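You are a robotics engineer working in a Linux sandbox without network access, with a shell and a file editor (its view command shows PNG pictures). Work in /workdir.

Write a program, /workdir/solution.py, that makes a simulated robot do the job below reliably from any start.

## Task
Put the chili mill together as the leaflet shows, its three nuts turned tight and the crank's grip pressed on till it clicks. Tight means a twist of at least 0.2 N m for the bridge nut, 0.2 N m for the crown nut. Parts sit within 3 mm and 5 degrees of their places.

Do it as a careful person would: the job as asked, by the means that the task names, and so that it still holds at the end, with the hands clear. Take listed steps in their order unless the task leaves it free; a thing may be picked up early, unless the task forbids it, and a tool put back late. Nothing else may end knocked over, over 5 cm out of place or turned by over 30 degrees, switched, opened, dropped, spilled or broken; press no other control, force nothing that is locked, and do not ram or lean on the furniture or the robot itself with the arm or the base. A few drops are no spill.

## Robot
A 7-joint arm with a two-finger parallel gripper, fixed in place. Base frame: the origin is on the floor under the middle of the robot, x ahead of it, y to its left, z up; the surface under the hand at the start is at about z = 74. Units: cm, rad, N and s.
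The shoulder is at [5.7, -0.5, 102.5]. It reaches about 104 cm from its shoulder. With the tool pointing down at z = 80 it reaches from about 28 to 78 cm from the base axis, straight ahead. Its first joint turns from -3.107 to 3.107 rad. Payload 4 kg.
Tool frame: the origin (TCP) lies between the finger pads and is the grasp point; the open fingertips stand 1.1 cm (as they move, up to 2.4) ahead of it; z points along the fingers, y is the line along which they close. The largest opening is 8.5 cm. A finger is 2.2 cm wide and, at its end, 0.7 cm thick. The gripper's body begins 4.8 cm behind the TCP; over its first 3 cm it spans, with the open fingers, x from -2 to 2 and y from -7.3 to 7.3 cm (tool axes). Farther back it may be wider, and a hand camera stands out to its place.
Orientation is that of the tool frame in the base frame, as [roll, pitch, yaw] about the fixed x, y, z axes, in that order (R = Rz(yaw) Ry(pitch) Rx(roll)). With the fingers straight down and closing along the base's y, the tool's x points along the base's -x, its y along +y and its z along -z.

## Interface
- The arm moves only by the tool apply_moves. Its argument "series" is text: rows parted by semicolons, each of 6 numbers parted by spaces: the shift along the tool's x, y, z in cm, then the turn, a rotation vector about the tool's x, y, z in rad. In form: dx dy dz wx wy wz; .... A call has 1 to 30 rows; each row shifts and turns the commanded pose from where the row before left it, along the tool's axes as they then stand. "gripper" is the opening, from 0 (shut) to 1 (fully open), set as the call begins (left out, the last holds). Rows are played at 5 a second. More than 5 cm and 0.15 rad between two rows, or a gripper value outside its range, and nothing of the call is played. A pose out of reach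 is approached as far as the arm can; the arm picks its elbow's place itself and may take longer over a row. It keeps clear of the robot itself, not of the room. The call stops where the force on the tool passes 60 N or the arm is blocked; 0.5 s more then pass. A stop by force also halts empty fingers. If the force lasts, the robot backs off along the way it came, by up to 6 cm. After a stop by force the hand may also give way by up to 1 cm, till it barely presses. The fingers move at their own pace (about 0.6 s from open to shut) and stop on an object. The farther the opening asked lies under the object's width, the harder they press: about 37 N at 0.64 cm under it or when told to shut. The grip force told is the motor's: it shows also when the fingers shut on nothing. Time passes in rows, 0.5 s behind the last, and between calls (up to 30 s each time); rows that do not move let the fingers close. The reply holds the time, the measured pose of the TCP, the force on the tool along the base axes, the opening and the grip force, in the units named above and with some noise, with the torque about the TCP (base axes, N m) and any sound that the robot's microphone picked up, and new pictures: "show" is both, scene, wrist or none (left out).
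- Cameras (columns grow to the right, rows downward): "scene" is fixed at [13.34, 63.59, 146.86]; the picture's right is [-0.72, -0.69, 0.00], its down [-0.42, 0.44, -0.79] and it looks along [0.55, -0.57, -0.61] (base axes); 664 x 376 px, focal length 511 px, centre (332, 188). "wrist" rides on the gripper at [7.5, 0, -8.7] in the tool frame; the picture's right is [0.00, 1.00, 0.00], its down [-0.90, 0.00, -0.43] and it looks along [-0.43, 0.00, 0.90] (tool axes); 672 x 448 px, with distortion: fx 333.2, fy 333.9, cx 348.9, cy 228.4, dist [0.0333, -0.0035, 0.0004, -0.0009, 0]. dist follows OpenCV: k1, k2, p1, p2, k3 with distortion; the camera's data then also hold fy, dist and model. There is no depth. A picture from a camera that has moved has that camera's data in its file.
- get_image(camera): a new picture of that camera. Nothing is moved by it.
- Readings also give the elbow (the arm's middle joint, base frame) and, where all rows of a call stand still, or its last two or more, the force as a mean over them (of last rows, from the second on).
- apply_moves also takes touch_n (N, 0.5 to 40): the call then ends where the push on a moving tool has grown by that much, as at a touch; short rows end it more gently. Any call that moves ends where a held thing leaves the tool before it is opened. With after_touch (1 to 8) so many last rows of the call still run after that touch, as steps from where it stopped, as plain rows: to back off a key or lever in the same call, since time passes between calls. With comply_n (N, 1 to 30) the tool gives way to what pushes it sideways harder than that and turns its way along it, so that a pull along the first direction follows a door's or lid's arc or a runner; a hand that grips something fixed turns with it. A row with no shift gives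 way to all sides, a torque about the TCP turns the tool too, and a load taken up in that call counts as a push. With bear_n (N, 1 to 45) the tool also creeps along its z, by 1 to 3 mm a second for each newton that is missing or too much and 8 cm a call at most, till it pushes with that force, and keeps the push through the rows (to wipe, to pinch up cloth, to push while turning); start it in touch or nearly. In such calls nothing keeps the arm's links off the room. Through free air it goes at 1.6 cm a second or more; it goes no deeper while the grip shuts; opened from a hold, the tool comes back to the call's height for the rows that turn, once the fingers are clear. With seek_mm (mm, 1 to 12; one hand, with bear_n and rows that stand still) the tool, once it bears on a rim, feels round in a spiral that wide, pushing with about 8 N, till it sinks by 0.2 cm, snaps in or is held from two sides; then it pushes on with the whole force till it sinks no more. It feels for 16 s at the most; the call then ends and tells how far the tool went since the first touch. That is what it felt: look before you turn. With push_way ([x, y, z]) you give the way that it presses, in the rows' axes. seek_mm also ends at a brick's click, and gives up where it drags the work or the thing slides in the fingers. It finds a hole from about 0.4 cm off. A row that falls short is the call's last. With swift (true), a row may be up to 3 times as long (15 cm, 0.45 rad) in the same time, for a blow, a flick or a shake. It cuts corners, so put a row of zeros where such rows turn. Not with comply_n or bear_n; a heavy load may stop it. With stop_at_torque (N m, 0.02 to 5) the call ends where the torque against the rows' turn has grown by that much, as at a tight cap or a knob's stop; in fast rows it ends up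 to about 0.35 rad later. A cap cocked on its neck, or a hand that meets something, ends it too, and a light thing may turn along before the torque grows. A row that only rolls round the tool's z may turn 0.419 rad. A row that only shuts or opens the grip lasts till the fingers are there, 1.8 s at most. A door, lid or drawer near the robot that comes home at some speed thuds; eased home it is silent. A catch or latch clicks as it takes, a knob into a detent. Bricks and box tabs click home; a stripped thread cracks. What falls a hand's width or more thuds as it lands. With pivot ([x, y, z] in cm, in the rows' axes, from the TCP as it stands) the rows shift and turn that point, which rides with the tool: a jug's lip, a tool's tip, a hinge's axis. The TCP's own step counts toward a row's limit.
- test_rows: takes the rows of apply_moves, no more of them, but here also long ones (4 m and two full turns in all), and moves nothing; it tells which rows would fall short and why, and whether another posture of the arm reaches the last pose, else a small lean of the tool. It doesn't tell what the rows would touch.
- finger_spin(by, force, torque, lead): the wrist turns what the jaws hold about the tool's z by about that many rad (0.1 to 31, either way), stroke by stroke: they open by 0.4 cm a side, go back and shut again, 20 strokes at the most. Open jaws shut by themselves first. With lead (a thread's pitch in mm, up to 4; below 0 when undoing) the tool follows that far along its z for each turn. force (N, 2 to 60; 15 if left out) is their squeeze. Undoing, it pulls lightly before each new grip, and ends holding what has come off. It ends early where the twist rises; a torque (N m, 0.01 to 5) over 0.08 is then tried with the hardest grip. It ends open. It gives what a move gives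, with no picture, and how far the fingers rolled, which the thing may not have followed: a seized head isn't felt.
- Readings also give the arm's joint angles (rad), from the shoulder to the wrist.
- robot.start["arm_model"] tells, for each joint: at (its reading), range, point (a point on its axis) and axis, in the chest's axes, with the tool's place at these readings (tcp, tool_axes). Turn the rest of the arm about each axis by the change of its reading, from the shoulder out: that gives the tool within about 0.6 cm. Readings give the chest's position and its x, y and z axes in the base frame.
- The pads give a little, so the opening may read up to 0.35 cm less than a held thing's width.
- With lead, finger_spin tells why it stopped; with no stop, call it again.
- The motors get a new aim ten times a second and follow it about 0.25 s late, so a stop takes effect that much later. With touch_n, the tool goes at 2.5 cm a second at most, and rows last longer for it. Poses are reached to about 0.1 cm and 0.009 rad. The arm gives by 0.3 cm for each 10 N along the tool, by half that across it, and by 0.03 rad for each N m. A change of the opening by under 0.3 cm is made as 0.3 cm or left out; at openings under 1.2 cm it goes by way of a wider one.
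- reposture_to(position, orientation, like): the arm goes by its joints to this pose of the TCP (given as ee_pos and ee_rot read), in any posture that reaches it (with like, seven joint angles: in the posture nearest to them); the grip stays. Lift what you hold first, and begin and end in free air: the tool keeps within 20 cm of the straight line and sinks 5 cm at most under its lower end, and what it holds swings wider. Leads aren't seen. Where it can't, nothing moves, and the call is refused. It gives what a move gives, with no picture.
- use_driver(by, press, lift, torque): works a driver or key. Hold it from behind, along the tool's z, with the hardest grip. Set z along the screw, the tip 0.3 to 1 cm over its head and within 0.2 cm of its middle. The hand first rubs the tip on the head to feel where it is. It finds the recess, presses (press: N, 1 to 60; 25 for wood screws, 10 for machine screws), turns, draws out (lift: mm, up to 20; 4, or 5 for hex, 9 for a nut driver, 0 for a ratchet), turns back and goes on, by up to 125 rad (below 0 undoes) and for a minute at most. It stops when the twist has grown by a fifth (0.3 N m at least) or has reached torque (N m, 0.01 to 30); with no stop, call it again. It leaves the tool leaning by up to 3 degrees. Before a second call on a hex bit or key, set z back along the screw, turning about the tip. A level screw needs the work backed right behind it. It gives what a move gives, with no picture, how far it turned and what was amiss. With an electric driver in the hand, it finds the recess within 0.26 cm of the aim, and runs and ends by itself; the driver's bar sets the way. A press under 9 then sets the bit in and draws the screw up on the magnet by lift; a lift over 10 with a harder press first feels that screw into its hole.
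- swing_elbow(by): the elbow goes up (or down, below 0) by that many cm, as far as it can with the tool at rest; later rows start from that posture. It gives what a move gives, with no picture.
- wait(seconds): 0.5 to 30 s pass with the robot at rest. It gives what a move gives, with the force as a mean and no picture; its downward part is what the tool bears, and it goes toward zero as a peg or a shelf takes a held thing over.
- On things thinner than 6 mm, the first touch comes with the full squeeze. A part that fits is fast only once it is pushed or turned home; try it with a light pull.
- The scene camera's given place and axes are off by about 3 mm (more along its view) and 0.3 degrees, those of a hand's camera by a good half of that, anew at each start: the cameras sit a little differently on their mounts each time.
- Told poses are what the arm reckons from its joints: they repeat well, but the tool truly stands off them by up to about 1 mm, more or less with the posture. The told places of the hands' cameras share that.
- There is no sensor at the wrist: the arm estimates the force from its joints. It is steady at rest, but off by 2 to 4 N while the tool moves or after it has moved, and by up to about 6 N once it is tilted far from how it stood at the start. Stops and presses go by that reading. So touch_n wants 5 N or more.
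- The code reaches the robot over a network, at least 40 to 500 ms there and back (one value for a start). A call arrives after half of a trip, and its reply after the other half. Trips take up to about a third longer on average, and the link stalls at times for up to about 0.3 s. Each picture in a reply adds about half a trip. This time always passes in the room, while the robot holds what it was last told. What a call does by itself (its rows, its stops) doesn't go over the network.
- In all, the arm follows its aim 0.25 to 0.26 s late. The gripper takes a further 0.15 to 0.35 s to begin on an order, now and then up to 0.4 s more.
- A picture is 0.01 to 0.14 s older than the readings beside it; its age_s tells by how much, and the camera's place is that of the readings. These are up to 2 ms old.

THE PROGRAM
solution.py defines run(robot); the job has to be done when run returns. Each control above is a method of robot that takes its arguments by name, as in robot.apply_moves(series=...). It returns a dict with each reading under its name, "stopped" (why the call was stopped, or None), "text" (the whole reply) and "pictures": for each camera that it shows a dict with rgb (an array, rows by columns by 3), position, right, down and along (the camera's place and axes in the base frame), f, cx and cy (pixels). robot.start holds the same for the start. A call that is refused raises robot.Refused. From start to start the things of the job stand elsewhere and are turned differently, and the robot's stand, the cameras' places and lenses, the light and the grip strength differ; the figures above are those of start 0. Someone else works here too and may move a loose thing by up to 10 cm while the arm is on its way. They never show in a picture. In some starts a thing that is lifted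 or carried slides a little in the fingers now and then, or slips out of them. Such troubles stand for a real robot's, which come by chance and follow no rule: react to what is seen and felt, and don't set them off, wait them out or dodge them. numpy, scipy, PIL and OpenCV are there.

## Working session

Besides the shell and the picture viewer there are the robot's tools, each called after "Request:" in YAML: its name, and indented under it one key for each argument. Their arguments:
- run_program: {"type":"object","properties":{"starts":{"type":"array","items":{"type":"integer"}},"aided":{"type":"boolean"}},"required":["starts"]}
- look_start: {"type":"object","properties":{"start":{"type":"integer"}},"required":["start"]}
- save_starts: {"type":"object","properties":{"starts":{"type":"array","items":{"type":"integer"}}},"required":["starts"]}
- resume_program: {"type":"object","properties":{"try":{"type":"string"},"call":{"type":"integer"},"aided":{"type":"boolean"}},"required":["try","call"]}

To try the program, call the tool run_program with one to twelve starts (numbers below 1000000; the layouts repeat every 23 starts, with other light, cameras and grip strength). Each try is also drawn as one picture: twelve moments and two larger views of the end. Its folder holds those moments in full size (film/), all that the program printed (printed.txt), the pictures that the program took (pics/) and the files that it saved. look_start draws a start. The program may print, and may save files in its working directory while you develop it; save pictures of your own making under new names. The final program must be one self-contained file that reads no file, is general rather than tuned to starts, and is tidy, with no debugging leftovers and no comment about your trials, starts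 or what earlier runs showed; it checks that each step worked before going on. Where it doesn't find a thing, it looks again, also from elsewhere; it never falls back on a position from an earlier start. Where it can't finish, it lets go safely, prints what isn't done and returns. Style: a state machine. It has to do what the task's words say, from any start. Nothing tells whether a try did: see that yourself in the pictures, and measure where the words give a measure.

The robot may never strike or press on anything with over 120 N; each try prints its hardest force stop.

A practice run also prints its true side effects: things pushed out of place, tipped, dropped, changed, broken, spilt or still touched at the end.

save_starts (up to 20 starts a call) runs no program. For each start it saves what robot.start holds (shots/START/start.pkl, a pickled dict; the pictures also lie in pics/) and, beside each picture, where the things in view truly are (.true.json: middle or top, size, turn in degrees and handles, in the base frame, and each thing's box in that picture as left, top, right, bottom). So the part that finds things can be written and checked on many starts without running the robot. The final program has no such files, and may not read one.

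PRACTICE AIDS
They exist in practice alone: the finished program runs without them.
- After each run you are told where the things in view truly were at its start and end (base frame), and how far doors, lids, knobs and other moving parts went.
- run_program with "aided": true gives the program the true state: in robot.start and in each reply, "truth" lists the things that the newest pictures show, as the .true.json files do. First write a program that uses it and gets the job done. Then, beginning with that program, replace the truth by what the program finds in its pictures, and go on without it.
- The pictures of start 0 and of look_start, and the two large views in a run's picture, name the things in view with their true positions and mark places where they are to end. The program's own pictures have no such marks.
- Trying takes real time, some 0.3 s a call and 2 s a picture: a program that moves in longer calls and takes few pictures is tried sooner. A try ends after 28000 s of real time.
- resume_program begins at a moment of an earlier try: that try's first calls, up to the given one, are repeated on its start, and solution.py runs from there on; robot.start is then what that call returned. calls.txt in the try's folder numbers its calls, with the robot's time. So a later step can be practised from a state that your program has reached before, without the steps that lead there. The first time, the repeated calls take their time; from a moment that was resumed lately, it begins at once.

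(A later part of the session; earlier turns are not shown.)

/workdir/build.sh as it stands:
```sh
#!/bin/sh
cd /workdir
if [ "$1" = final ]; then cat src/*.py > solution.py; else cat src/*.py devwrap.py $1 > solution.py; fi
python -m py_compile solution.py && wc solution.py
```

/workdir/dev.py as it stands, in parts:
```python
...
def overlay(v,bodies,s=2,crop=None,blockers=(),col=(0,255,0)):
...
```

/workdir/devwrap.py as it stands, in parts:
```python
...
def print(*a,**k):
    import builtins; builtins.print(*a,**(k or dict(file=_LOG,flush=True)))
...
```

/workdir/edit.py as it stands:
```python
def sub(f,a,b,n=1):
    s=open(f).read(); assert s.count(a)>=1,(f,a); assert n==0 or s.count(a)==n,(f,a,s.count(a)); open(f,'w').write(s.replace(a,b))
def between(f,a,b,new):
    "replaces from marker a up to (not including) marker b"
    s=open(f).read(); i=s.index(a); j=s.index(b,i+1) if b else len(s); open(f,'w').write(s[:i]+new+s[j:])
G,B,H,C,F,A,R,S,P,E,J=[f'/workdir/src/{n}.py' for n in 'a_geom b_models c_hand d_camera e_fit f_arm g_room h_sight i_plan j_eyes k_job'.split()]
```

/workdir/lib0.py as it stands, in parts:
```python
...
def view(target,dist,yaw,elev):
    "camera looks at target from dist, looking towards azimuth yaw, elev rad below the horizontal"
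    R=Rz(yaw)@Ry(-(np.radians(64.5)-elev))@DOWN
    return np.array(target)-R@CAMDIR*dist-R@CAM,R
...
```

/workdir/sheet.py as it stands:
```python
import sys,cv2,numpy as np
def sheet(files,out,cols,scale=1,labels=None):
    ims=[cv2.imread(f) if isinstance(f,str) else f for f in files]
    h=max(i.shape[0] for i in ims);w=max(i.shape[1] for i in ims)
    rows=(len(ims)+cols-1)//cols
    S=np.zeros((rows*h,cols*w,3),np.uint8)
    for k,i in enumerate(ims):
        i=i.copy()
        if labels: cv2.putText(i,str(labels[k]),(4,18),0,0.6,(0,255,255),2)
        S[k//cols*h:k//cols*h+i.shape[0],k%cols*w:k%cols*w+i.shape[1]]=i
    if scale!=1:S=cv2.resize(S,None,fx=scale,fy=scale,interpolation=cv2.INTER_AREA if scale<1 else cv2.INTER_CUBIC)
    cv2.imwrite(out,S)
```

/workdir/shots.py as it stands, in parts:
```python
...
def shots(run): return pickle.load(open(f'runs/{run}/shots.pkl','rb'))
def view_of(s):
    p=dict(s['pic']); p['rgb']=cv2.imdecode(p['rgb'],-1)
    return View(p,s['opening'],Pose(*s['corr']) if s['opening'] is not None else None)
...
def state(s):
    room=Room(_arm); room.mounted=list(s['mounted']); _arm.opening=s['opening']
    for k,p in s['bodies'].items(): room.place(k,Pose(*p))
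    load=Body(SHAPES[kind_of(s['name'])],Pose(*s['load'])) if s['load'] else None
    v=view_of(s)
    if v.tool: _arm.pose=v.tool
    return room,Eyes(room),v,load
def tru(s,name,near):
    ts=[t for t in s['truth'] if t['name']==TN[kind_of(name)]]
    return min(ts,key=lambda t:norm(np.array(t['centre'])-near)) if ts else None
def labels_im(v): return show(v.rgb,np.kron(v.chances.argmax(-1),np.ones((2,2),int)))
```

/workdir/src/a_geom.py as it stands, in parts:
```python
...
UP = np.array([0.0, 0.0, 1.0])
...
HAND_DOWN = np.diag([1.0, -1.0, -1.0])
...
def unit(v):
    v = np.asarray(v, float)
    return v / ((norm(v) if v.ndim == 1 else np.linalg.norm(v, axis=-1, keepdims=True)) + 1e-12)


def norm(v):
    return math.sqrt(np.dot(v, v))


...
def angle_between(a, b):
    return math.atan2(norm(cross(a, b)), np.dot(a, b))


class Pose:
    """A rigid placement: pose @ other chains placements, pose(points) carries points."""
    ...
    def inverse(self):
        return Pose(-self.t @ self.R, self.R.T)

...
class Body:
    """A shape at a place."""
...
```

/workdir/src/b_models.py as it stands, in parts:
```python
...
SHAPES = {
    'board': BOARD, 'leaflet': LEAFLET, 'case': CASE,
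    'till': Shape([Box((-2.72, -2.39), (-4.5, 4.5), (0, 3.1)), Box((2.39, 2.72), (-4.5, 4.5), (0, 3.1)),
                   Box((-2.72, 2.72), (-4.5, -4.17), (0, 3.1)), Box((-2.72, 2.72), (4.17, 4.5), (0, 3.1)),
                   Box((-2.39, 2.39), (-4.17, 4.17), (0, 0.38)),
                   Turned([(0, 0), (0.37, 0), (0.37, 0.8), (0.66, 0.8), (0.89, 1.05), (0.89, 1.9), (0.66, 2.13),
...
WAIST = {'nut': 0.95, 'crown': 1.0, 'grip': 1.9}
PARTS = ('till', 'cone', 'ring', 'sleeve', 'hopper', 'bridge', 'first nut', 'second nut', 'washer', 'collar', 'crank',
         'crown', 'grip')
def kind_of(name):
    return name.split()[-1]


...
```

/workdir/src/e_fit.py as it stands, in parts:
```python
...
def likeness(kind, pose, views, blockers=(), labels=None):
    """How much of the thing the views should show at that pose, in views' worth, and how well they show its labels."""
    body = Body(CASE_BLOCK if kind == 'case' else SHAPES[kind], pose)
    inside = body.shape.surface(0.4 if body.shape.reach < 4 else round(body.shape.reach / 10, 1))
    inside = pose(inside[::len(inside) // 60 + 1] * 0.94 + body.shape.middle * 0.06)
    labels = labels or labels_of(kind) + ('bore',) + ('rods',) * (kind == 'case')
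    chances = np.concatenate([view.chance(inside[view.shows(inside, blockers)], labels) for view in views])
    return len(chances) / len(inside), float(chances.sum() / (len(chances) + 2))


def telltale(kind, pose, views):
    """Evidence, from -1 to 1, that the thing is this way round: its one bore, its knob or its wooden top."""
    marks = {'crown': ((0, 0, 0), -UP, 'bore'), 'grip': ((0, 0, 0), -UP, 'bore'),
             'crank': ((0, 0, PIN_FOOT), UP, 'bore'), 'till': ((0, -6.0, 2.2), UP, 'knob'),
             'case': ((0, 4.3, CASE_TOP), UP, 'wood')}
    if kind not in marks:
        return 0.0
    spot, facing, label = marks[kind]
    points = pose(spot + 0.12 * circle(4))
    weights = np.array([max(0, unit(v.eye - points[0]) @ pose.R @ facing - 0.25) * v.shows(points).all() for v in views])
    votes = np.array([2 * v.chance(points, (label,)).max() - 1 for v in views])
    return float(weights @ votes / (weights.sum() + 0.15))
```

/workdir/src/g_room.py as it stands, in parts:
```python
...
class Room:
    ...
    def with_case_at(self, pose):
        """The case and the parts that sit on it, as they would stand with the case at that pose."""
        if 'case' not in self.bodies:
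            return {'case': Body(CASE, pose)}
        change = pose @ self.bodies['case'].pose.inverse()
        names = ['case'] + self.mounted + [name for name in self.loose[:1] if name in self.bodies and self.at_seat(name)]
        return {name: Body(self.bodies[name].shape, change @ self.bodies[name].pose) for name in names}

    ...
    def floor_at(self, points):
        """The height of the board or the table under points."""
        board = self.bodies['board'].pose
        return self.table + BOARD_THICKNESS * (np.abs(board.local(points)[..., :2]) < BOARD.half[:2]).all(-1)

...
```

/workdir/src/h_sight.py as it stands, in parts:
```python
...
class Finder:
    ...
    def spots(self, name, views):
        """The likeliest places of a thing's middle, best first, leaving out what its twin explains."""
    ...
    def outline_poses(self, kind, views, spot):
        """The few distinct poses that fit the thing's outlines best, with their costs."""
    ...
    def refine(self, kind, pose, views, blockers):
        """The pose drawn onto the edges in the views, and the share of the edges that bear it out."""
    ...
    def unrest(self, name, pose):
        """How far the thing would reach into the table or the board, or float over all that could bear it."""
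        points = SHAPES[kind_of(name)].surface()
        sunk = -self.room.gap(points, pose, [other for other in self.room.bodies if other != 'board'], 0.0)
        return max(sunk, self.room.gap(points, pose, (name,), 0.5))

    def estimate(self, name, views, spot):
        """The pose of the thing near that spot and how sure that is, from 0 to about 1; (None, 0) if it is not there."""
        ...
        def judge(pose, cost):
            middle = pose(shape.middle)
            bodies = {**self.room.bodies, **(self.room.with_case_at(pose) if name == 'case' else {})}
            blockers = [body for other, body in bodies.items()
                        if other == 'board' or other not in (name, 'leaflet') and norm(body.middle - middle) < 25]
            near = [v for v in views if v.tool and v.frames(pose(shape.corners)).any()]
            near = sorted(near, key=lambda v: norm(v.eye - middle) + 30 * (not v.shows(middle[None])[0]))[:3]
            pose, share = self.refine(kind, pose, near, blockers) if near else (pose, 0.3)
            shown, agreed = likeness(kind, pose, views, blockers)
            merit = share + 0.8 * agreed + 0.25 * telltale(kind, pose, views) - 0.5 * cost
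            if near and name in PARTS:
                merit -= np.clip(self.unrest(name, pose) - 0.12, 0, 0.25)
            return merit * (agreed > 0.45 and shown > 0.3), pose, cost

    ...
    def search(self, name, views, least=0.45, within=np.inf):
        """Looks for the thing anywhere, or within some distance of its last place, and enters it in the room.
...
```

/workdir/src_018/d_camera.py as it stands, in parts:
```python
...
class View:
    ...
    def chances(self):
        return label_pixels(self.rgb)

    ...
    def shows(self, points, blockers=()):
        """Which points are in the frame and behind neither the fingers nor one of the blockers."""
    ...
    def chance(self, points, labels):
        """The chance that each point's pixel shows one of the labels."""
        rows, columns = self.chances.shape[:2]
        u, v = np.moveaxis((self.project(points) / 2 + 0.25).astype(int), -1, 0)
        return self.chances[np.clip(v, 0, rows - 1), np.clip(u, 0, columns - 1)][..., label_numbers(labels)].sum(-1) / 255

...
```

```bash
cd /workdir; export OPENBLAS_NUM_THREADS=1; python - <<'E'
from edit import *
sub(F,"""    chances = np.concatenate([view.chance(inside[view.shows(inside, blockers)], labels) for view in views])
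    return len(chances) / len(inside), float(chances.sum() / (len(chances) + 2))
""","""    chances = [view.chance(inside[view.shows(inside, blockers)], labels) for view in views]
    counts, sums = np.array([(len(some), some.sum()) for some in chances]).T
    weights = np.array([view.focal[0] / norm(view.eye - body.middle) for view in views]) ** 2
    return counts.sum() / len(inside), float(weights @ sums / (weights @ counts + 2 * weights.mean()))
""")
E
cat > t2.py <<'E'
"estimates a part from groups of saved pictures and compares with the truth"
from shots import *
def test(run,name,ids,draw=None):
    S=shots(run); room,eyes,v,load=state(S[ids[-1]]); views=[view_of(S[i]) for i in ids]
    room.bodies.pop(name,None); t0=time.time()
    ok=eyes.finder.search(name,views)
    if not ok: print(run,name,ids,'MISSING',[s.round(1) for s in eyes.finder.spots(name,views)]); return
    b=room.bodies[name]; t=tru(S[ids[-1]],name,b.middle); m=eyes.finder.estimate(name,views,b.middle)[1]
    print(run,name,ids,'merit %.2f'%m,'err',(b.middle-t['centre']).round(2) if t else None,'tilt %.0f'%np.degrees(angle_between(b.pose.axis,UP)),t and t['tilt'],'yaw %.1f'%np.degrees(b.pose.yaw),t and t['yaw'],'%.1fs'%(time.time()-t0))
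def listing(run,a,b):
    S=shots(run); print(' '.join(f"{i}:{S[i]['tag'][:8]}/{S[i]['name']}{'' if S[i]['opening'] is not None else '(scene)'}" for i in range(a,min(b,len(S)))))
E
python - <<'E'
from t2 import *
listing('018_start134',68,90); listing('018_start132',45,90); listing('018_start117',95,125)
E
grep -n "estimate" runs/016_start54/log.txt | grep nut | head -8 | cut -c1-200;  grep -n "estimate" runs/016_start67/log.txt | grep crank | tail -8 | cut -c1-200
```

```text
68:survey/first nut 69:survey/first nut 70:survey/first nut 71:survey/first nut 72:survey/first nut 73:survey/first nut 74:survey/first nut(scene) 75:locate_c/first nut 76:locate_c/first nut 77:plan_mou/first nut(scene) 78:plan_mou/first nut 79:plan_mou/first nut 80:plan_mou/first nut 81:take/first nut 82:take/first nut 83:survey/first nut 84:survey/first nut 85:survey/first nut 86:survey/first nut 87:survey/first nut 88:survey/first nut 89:survey/first nut(scene)
45:align/sleeve 46:verify/sleeve 47:plan_mou/hopper(scene) 48:plan_mou/hopper 49:plan_mou/hopper 50:take/hopper 51:take/hopper 52:align/hopper 53:verify/hopper 54:verify/hopper 55:plan_mou/bridge(scene) 56:plan_mou/bridge 57:plan_mou/bridge 58:take/bridge 59:take/bridge 60:align/bridge 61:set_asid/bridge(scene) 62:set_asid/bridge 63:align/bridge 64:plan_mou/bridge(scene) 65:plan_mou/bridge 66:plan_mou/bridge 67:take/bridge 68:take/bridge 69:align/bridge 70:set_asid/bridge(scene) 71:set_asid/bridge 72:align/bridge 73:plan_mou/bridge(scene) 74:plan_mou/bridge 75:plan_mou/bridge 76:take/bridge 77:take/bridge 78:align/bridge 79:set_asid/bridge(scene) 80:set_asid/bridge 81:align/bridge 82:plan_mou/bridge(scene) 83:plan_mou/bridge 84:plan_mou/bridge 85:take/bridge 86:take/bridge 87:align/bridge 88:survey/bridge 89:survey/bridge
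95:survey/second nut 96:survey/second nut 97:survey/second nut 98:survey/second nut(scene) 99:locate_c/second nut 100:locate_c/second nut 101:locate_c/second nut 102:locate_c/second nut 103:locate_c/second nut 104:locate_c/second nut 105:survey/second nut 106:survey/second nut 107:survey/second nut 108:survey/second nut 109:survey/second nut 110:survey/second nut 111:survey/second nut(scene) 112:locate_c/second nut 113:locate_c/second nut 114:plan_mou/second nut(scene) 115:plan_mou/second nut 116:plan_mou/second nut 117:plan_mou/second nut 118:plan_mou/second nut 119:plan_mou/second nut 120:survey/second nut 121:survey/second nut 122:survey/second nut 123:survey/second nut 124:survey/second nut
26:  estimate: first nut 7 views merit 0.85 at [ 19.9  -47.79  75.32] axis [-0.69  0.73  0.  ] err [-0.1   0.11  0.02] tilt 90/90 (0.6s)
27:  estimate: first nut 7 views merit 1.28 at [ 28.53 -43.54  75.95] axis [ 0. -0.  1.] err [0.03 0.06 0.05] tilt 0/0 (0.7s)
28:  estimate: second nut 7 views merit 0.85 at [ 19.9  -47.79  75.32] axis [-0.69  0.73  0.  ] err [-0.1   0.11  0.02] tilt 90/90 (0.5s)
327:  estimate: first nut 7 views merit 1.31 at [ 28.55 -43.54  75.95] axis [ 0. -0.  1.] err [0.05 0.06 0.05] tilt 0/0 (0.5s)
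328:  estimate: second nut 7 views merit 0.92 at [ 20.01 -47.85  75.32] axis [-0.73  0.69  0.  ] err [0.01 0.05 0.02] tilt 90/90 (0.5s)
431:  estimate: first nut 1 views merit 1.11 at [ 28.86 -43.55  75.46] axis [-0.22 -0.09  0.97] err [ 0.36  0.05 -0.44] tilt 14/0 (0.2s)
434:  estimate: first nut 2 views merit 1.02 at [ 28.51 -43.62  75.95] axis [0. 0. 1.] err [ 0.01 -0.02  0.05] tilt 0/0 (0.3s)
437:  estimate: first nut 3 views merit 1.07 at [ 28.52 -43.63  75.95] axis [0. 0. 1.] err [ 0.02 -0.03  0.05] tilt 0/0 (0.6s)
1182:  estimate: crank 7 views none (0.5s)
1199:  estimate: crank 13 views none (0.6s)
1200:  estimate: crank 13 views none (0.6s)
1230:  estimate: crank 7 views none (0.6s)
1231:  estimate: crank 7 views none (0.6s)
1232:  estimate: crank 7 views none (0.6s)
1249:  estimate: crank 13 views none (0.6s)
1250:  estimate: crank 13 views none (0.7s)
```

```bash
cd /workdir; export OPENBLAS_NUM_THREADS=1; python - <<'E'
from t2 import *
test('018_start134','first nut',list(range(68,75)))
for ids in ([78],[78,79],[78,79,80]): test('018_start134','first nut',ids)
for ids in ([99],[99,100],[99,100,101],[112,113]): test('018_start117','case',ids)
test('018_start132','crank',list(range(2,9))); test('018_start132','crank',list(range(88,95)))
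S=shots('016_start54'); ids=[i for i,s in enumerate(S) if s['name']=='second nut' and s['tag'].startswith('plan_m') and s['opening'] is not None][:6]
for k in (1,2,3): test('016_start54','second nut',ids[:k])
S=shots('016_start67'); n=len(S); print([(i,S[i]['tag'][:6]) for i in range(n-16,n)])
test('016_start67','crank',list(range(n-13,n)))
test('018_start125','sleeve',list(range(2,9)))
E
```

```text
018_start134 first nut [68, 69, 70, 71, 72, 73, 74] merit 1.40 err [-0.05  0.08 -0.32] tilt 0 180 yaw 0.0 -109.0 2.0s
018_start134 first nut [78] merit 1.29 err [-0.08  0.04 -0.32] tilt 0 180 yaw 0.0 -109.0 0.5s
018_start134 first nut [78, 79] merit 1.32 err [-0.08  0.05 -0.33] tilt 0 180 yaw 0.0 -109.0 1.3s
018_start134 first nut [78, 79, 80] merit 1.29 err [-0.07  0.06 -0.31] tilt 0 180 yaw -0.0 -109.0 1.4s
018_start117 case [99] merit 0.74 err [-0.3  -0.53  0.23] tilt 0 0 yaw -156.8 -74.0 1.3s
018_start117 case [99, 100] merit 0.74 err [-0.31 -0.5   0.23] tilt 0 0 yaw -156.7 -74.0 2.6s
018_start117 case [99, 100, 101] merit 0.58 err [ 0.06 -0.09  0.22] tilt 0 0 yaw -74.4 -74.0 2.7s
018_start117 case [112, 113] merit 0.89 err [ 0.07 -0.06  0.22] tilt 0 0 yaw -74.4 -74.0 0.9s
018_start132 crank [2, 3, 4, 5, 6, 7, 8] MISSING [array([74.9, -5.9, 76.4]), array([71.9,  6.4, 76.4])]
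018_start132 crank [88, 89, 90, 91, 92, 93, 94] MISSING [array([74.4, -5.2, 76.4]), array([72.1, -5.6, 88.4])]
016_start54 second nut [76] merit 1.22 err [-0.35  0.29  0.03] tilt 90 90 yaw 45.0 -135.0 0.6s
016_start54 second nut [76, 87] merit 1.08 err [-0.35  0.3   0.03] tilt 90 90 yaw 44.8 -135.0 0.9s
016_start54 second nut [76, 87, 89] merit 1.02 err [-0.35  0.3   0.03] tilt 90 90 yaw 45.1 -135.0 1.4s
[(274, 'locate'), (275, 'survey'), (276, 'survey'), (277, 'survey'), (278, 'survey'), (279, 'survey'), (280, 'survey'), (281, 'survey'), (282, 'survey'), (283, 'survey'), (284, 'survey'), (285, 'survey'), (286, 'survey'), (287, 'survey'), (288, 'locate'), (289, 'locate')]
016_start67 crank [277, 278, 279, 280, 281, 282, 283, 284, 285, 286, 287, 288, 289] merit 0.79 err [-0.   -0.06  0.06] tilt 8 8 yaw -50.4 -50.0 2.7s
018_start125 sleeve [2, 3, 4, 5, 6, 7, 8] MISSING [array([ 46. , -38. ,  76.4])]
```

```bash
cd /workdir; export OPENBLAS_NUM_THREADS=1; cat dev.py | head -40; python - <<'E'
from t2 import *
rows=[]
for run,ids in (('018_start117',[99,100,101]),('018_start134',[78,79,80]),('018_start132',[90,91,92])):
    S=shots(run); vs=[view_of(S[i]) for i in ids]
    rows.append(np.hstack([cv2.resize(v.rgb,(448,299)) for v in vs])); rows.append(np.hstack([cv2.resize(labels_im(v),(448,299)) for v in vs]))
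cv2.imwrite('v/a.png',np.vstack(rows[:4])[...,::-1]); cv2.imwrite('v/b.png',np.vstack(rows[4:])[...,::-1])
E
```

```text
"development helpers"
import pickle,glob,json,sys,time
from sheet import sheet
for _f in sorted(glob.glob('/workdir/src/*.py')): exec(compile(open(_f).read(),_f,'exec'))
np.set_printoptions(precision=3,suppress=True,linewidth=170)
def load_data(run):
    d=pickle.load(open(f'/workdir/runs/{run}/data.pkl','rb')); vs=[]
    for e in d['D']:
        p=dict(e['pic']); p['rgb']=cv2.imdecode(p['rgb'],-1); v=View(p,e['opening']); v.tag=e['tag']; v.truth=e['truth']; v.p=p; vs.append(v)
    return d['T'],vs
import os
RUNS=sorted([os.path.basename(os.path.dirname(f)) for f in glob.glob('/workdir/runs/0[01]*/data.pkl') if int(f.split('/')[3][:3])<=11],key=lambda r:int(r.split('start')[1]))
def overlay(v,bodies,s=2,crop=None,blockers=(),col=(0,255,0)):
    px=[v.project(seen_edges(v,b,[o for o in bodies if o is not b]+list(blockers))[0]) for b in bodies]; uv=np.concatenate(px)
    lo=np.zeros(2,int); hi=v.size.copy()
    if crop and len(uv):
        lo=np.maximum(uv.min(0)-12,0).astype(int); hi=np.minimum(uv.max(0)+12,v.size).astype(int); s=crop/max(hi-lo)
    elif crop: s=crop/max(hi)
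    im=cv2.resize(v.rgb[lo[1]:hi[1],lo[0]:hi[0],::-1],None,fx=s,fy=s,interpolation=cv2.INTER_CUBIC)
    for p in (uv-lo+0.5)*s-0.5: cv2.circle(im,tuple((p*16).astype(int)),14,col,-1,cv2.LINE_AA,4)
    return im
HE=pickle.load(open('/workdir/he_all.pkl','rb')) if os.path.exists('/workdir/he_all.pkl') else {}
def load_cal(run):
    T,vs=load_data(run); x=HE[run]
    for v in vs:
        if v.tag!='scene': v.camera=v.told@Pose(x[:3],turn(x[3:]))
    return T,vs
def tpose(t,local=(0,0,0)):
    return Pose(t['centre'],about_z(np.radians(t['yaw'])))@Pose(-np.array(local,float))
```

View /workdir/v/a.png

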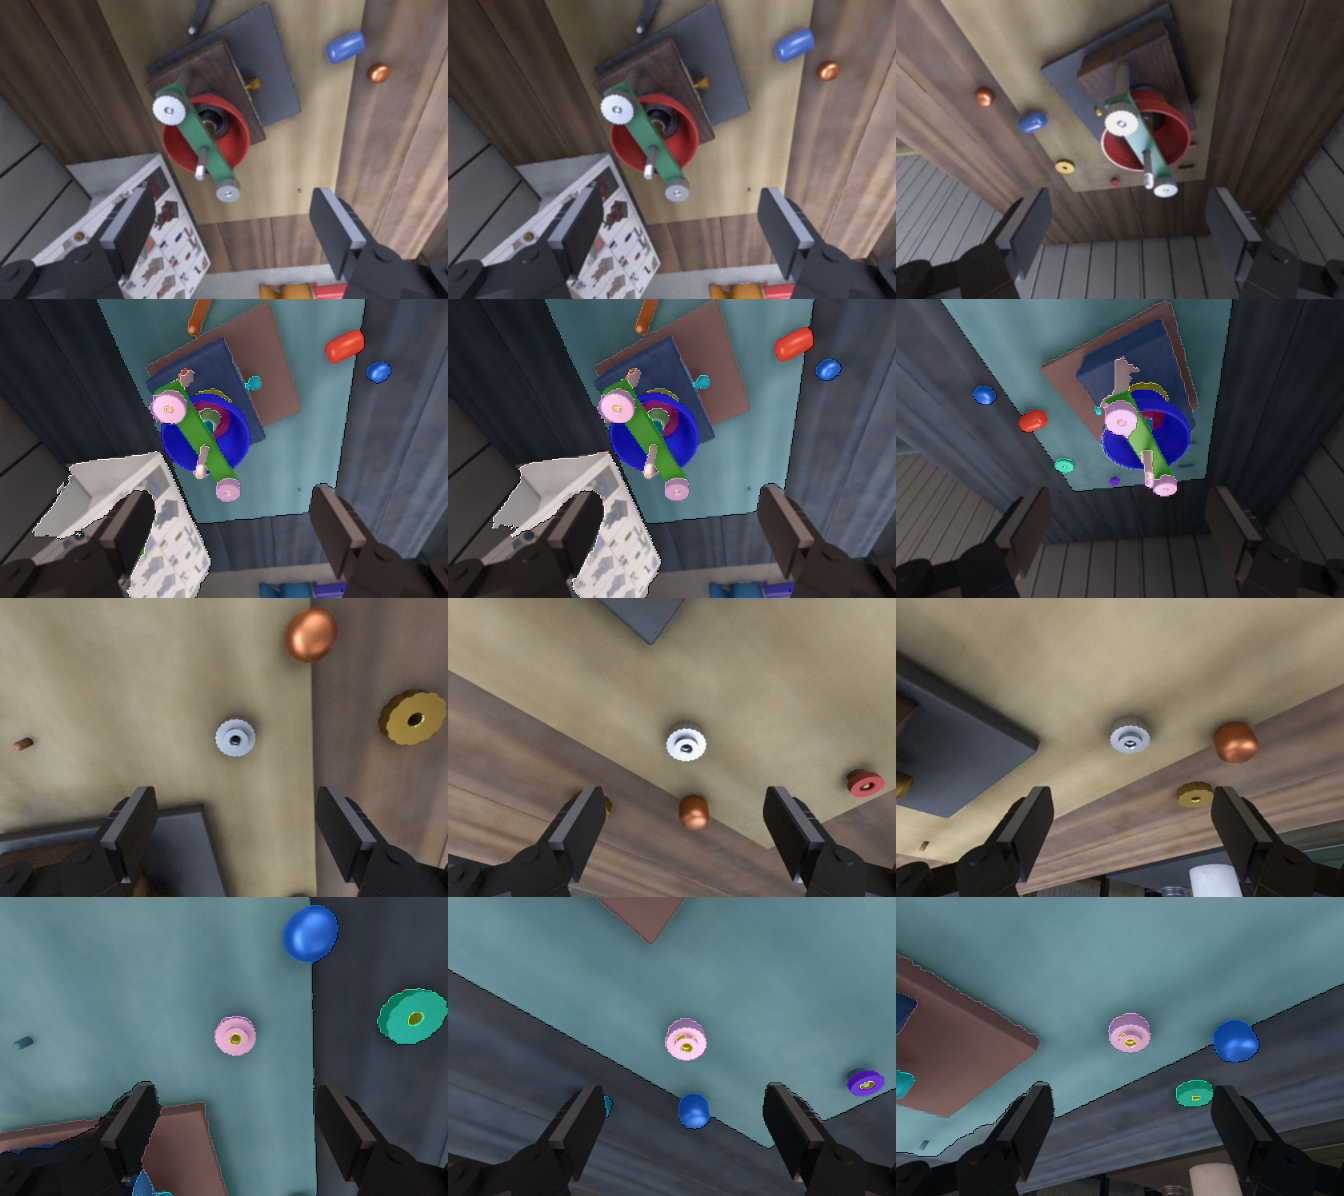

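```bash
cd /workdir; export OPENBLAS_NUM_THREADS=1; cat > t3.py <<'E'
from t2 import *
def detail(run,name,ids,extra=()):
    S=shots(run); room,eyes,v,load=state(S[ids[-1]]); views=[view_of(S[i]) for i in ids]; F=eyes.finder; kind=kind_of(name); shape=SHAPES[kind]
    spot=F.spots(name,views)[0]; t=tru(S[ids[-1]],name,spot); print('truth',t['centre'],t['tilt'],t['yaw'],'floor',room.floor_at(spot))
    ims=[]
    gs=F.outline_poses(kind,views,spot)
    if kind in WAIST: w=Pose(UP*WAIST[kind]); gs.append((gs[0][0]@w@Pose(R=HAND_DOWN)@w.inverse(),gs[0][1]))
    for pose,cost in gs+list(extra):
        bodies={**room.bodies,**(room.with_case_at(pose) if name=='case' else {})}
        bl=[b for o,b in bodies.items() if o=='board' or o not in (name,'leaflet') and norm(b.middle-pose(shape.middle))<25]
        near=[v for v in views if v.tool][:3]; p,share=F.refine(kind,pose,near,bl); sh,ag=likeness(kind,p,views,bl)
        print('start',pose(shape.middle).round(2),'tilt %.0f yaw %.0f cost %.2f'%(np.degrees(angle_between(pose.axis,UP)),np.degrees(pose.yaw),cost),'->',(p(shape.middle)-t['centre']).round(2),'tilt %.0f yaw %.0f share %.2f agreed %.2f tell %.2f unrest %.2f'%(np.degrees(angle_between(p.axis,UP)),np.degrees(p.yaw),share,ag,telltale(kind,p,views),F.unrest(name,p) if name in PARTS else 0))
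        ims.append(np.hstack([cv2.resize(overlay(v,[Body(shape,p)],crop=200,blockers=bl),(200,200)) for v in near]))
    cv2.imwrite('v/a.png',np.vstack(ims))
E
python - <<'E'
from t3 import *
detail('018_start117','case',[99,100]); detail('018_start117','case',[99,100,101]); detail('018_start134','first nut',[78,79,80])
E
```

```text
truth [67.5, -13.4, 84.3] 0 -74.0 floor 75.2
start [ 67.03 -14.1   84.52] tilt 0 yaw -156 cost 0.55 -> [-0.22 -0.36  0.22] tilt 0 yaw -155 share 0.08 agreed 0.90 tell 0.90 unrest 0.00
start [ 67.86 -14.46  84.52] tilt 0 yaw 114 cost 0.57 -> [ 0.46 -0.94  0.23] tilt 0 yaw 115 share 0.07 agreed 0.77 tell -0.90 unrest 0.00
start [ 67.28 -13.97  84.52] tilt 0 yaw -72 cost 0.69 -> [ 0.06 -0.1   0.22] tilt 0 yaw -74 share 0.35 agreed 0.95 tell -0.89 unrest 0.00
truth [67.5, -13.4, 84.3] 0 -74.0 floor 75.2
start [ 67.4  -13.65  84.52] tilt 0 yaw -72 cost 0.73 -> [0.12 0.12 0.22] tilt 0 yaw -75 share 0.19 agreed 0.55 tell -0.33 unrest 0.00
start [ 67.19 -13.77  84.52] tilt 0 yaw -156 cost 0.87 -> [-0.31 -0.49  0.22] tilt 0 yaw -156 share 0.08 agreed 0.60 tell 0.50 unrest 0.00
truth [49.7, -14.0, 75.9] 180 -109.0 floor 75.2
start [ 49.64 -13.91  75.62] tilt 0 yaw 0 cost 0.10 -> [-0.07  0.06 -0.31] tilt 0 yaw -0 share 0.58 agreed 0.96 tell 0.00 unrest -0.00
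start [ 49.64 -13.91  76.02] tilt 180 yaw -0 cost 0.13 -> [-0.07  0.05  0.05] tilt 180 yaw -0 share 0.53 agreed 0.96 tell 0.00 unrest 0.03
start [ 49.59 -13.92  75.63] tilt 23 yaw -2 cost 0.16 -> [-0.07  0.06 -0.31] tilt 0 yaw 0 share 0.57 agreed 0.96 tell 0.00 unrest -0.00
start [ 49.72 -13.83  76.  ] tilt 158 yaw -104 cost 0.17 -> [0.03 0.21 0.19] tilt 153 yaw -103 share 0.21 agreed 0.96 tell 0.00 unrest -0.00
start [ 49.64 -13.91  76.02] tilt 180 yaw 0 cost 0.10 -> [-0.07  0.05  0.05] tilt 180 yaw -0 share 0.53 agreed 0.96 tell 0.00 unrest 0.03
```

View /workdir/v/a.png

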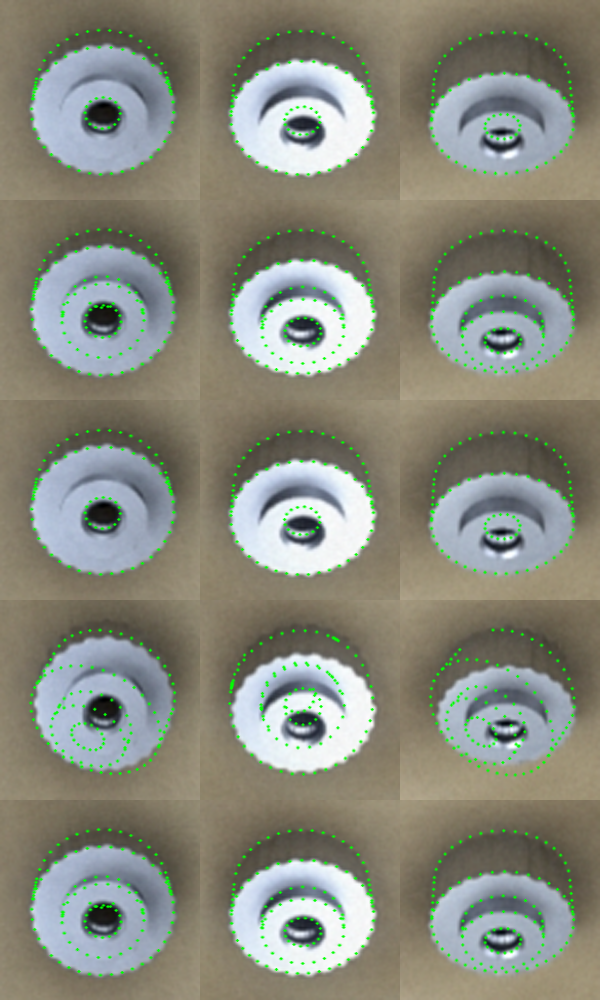

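```bash
cd /workdir; export OPENBLAS_NUM_THREADS=1; python - <<'E'
from edit import *
sub(S,"if other != 'board'], 0.0)","if other != 'board'], 0.01)")
sub(F,"def telltale(kind, pose, views):","def telltale(kind, pose, views, blockers):")
sub(F,"""    weights = np.array([max(0, unit(v.eye - points[0]) @ pose.R @ facing - 0.25) * v.shows(points).all() for v in views])
""","""    weights = np.array([max(0, unit(v.eye - points[0]) @ pose.R @ facing - 0.25) * v.shows(points, blockers).all()
                        for v in views])
""")
sub(S,"merit = share + 0.8 * agreed + 0.25 * telltale(kind, pose, views) - 0.5 * cost","merit = share * (2 if kind == 'case' else 1) + 0.8 * agreed + 0.25 * telltale(kind, pose, views, blockers) - 0.5 * cost")
sub('t3.py',"telltale(kind,p,views)","telltale(kind,p,views,bl)")
E
grep -n "def least_distance" -A14 src/a_geom.py; python - <<'E'
from t3 import *
test('018_start134','first nut',list(range(68,75)))
for ids in ([78],[78,79],[78,79,80]): test('018_start134','first nut',ids)
for ids in ([99],[99,100]): test('018_start117','case',ids)
detail('018_start125','sleeve',list(range(2,9)))
detail('018_start132','crank',list(range(2,9)))
E
```

```text
261:    def least_distance(self, points, cap):
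262-        """The least distance from the points to the shape, or cap if that is less."""
263-        low, cell, field = self.rough_field
264-        index = ((points - low) / cell + 0.5).astype(int).T
265-        inside = np.flatnonzero(((index > 0) & (index < np.array(field.shape)[:, None])).all(0))
266-        rough = field[tuple(index[:, inside])]
267-        near = inside[rough < min(cap, rough.min(initial=cap) + cell) + cell]
268-        return min(cap, self.distance(points[near]).min()) if len(near) else cap
269-
270-    def surface(self, step=0.4):
271-        if step not in self._surfaces:
272-            points = np.concatenate([s.surface(step) for s in self.solids])
273-            self._surfaces[step] = points[self.distance(points) > -0.05]
274-        return self._surfaces[step]
275-
018_start134 first nut [68, 69, 70, 71, 72, 73, 74] merit 1.34 err [-0.05  0.08  0.05] tilt 180 180 yaw -0.3 -109.0 2.0s
018_start134 first nut [78] merit 1.27 err [-0.08  0.03  0.05] tilt 180 180 yaw 0.0 -109.0 0.4s
018_start134 first nut [78, 79] merit 1.24 err [-0.07  0.04  0.05] tilt 180 180 yaw 60.1 -109.0 1.2s
018_start134 first nut [78, 79, 80] merit 1.23 err [-0.07  0.05  0.05] tilt 180 180 yaw -0.0 -109.0 1.4s
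018_start117 case [99] merit 1.10 err [ 0.05 -0.09  0.23] tilt 0 0 yaw -74.4 -74.0 1.3s
018_start117 case [99, 100] merit 1.08 err [ 0.06 -0.09  0.23] tilt 0 0 yaw -74.4 -74.0 2.6s
truth [41.3, -4.1, 74.8] 90 93.0 floor 75.2
start [ 45.91 -37.84  76.66] tilt 0 yaw 0 cost 0.02 -> [  4.76 -33.99   2.15] tilt 0 yaw 0 share 0.28 agreed 0.11 tell 0.00 unrest 0.01
start [ 45.88 -37.86  76.82] tilt 23 yaw 1 cost 0.07 -> [  4.58 -33.47   2.07] tilt 22 yaw 1 share 0.23 agreed 0.12 tell 0.00 unrest 0.23
start [ 45.86 -37.92  76.82] tilt 23 yaw -1 cost 0.08 -> [  4.31 -33.82   2.1 ] tilt 18 yaw -1 share 0.17 agreed 0.16 tell 0.00 unrest 0.19
start [ 45.79 -37.76  76.81] tilt 30 yaw 4 cost 0.08 -> [  4.44 -33.39   1.95] tilt 27 yaw 2 share 0.15 agreed 0.14 tell 0.00 unrest 0.34
truth [74.8, -5.3, 76.6] 7 101.0 floor 75.2
start [75.34 -5.33 75.05] tilt 158 yaw 102 cost 1.20 -> [ 0.51  0.04 -1.53] tilt 158 yaw 104 share 0.48 agreed 0.60 tell 0.00 unrest 0.63
start [74.8  -5.32 76.21] tilt 24 yaw -79 cost 1.25 -> [ 0.13 -0.05 -0.42] tilt 23 yaw -78 share 0.35 agreed 0.58 tell -0.95 unrest 0.41
start [75.   -5.19 76.07] tilt 16 yaw 102 cost 1.25 -> [ 0.34  0.2  -0.54] tilt 10 yaw 103 share 0.44 agreed 0.57 tell -0.33 unrest 0.60
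start [75.03 -5.39 74.98] tilt 180 yaw 102 cost 1.27 -> [ 0.24 -0.29 -1.55] tilt 175 yaw 100 share 0.46 agreed 0.59 tell 0.00 unrest 1.07
```

View /workdir/v/b.png

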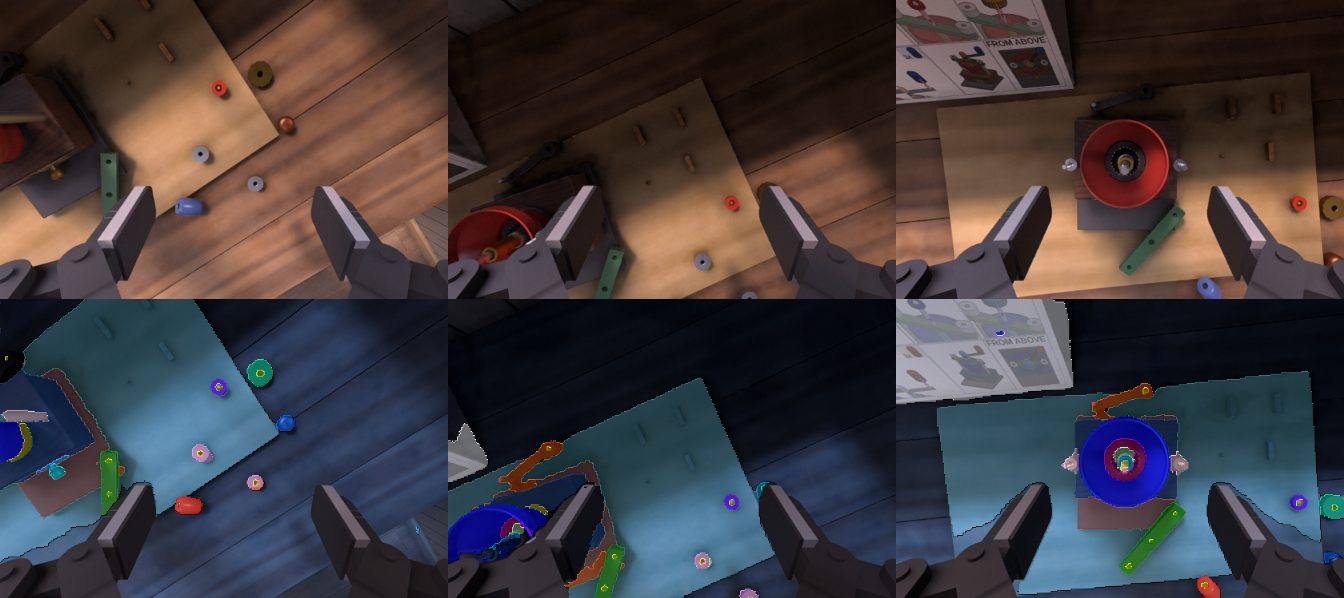

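```bash
cd /workdir; export OPENBLAS_NUM_THREADS=1; python names.py; ./build.sh; cp -r src src_019
```

```text
undefined set()
no attr {'SIGHT', 'CELL'}
unused set()
  3280  14942 234142 solution.py
```

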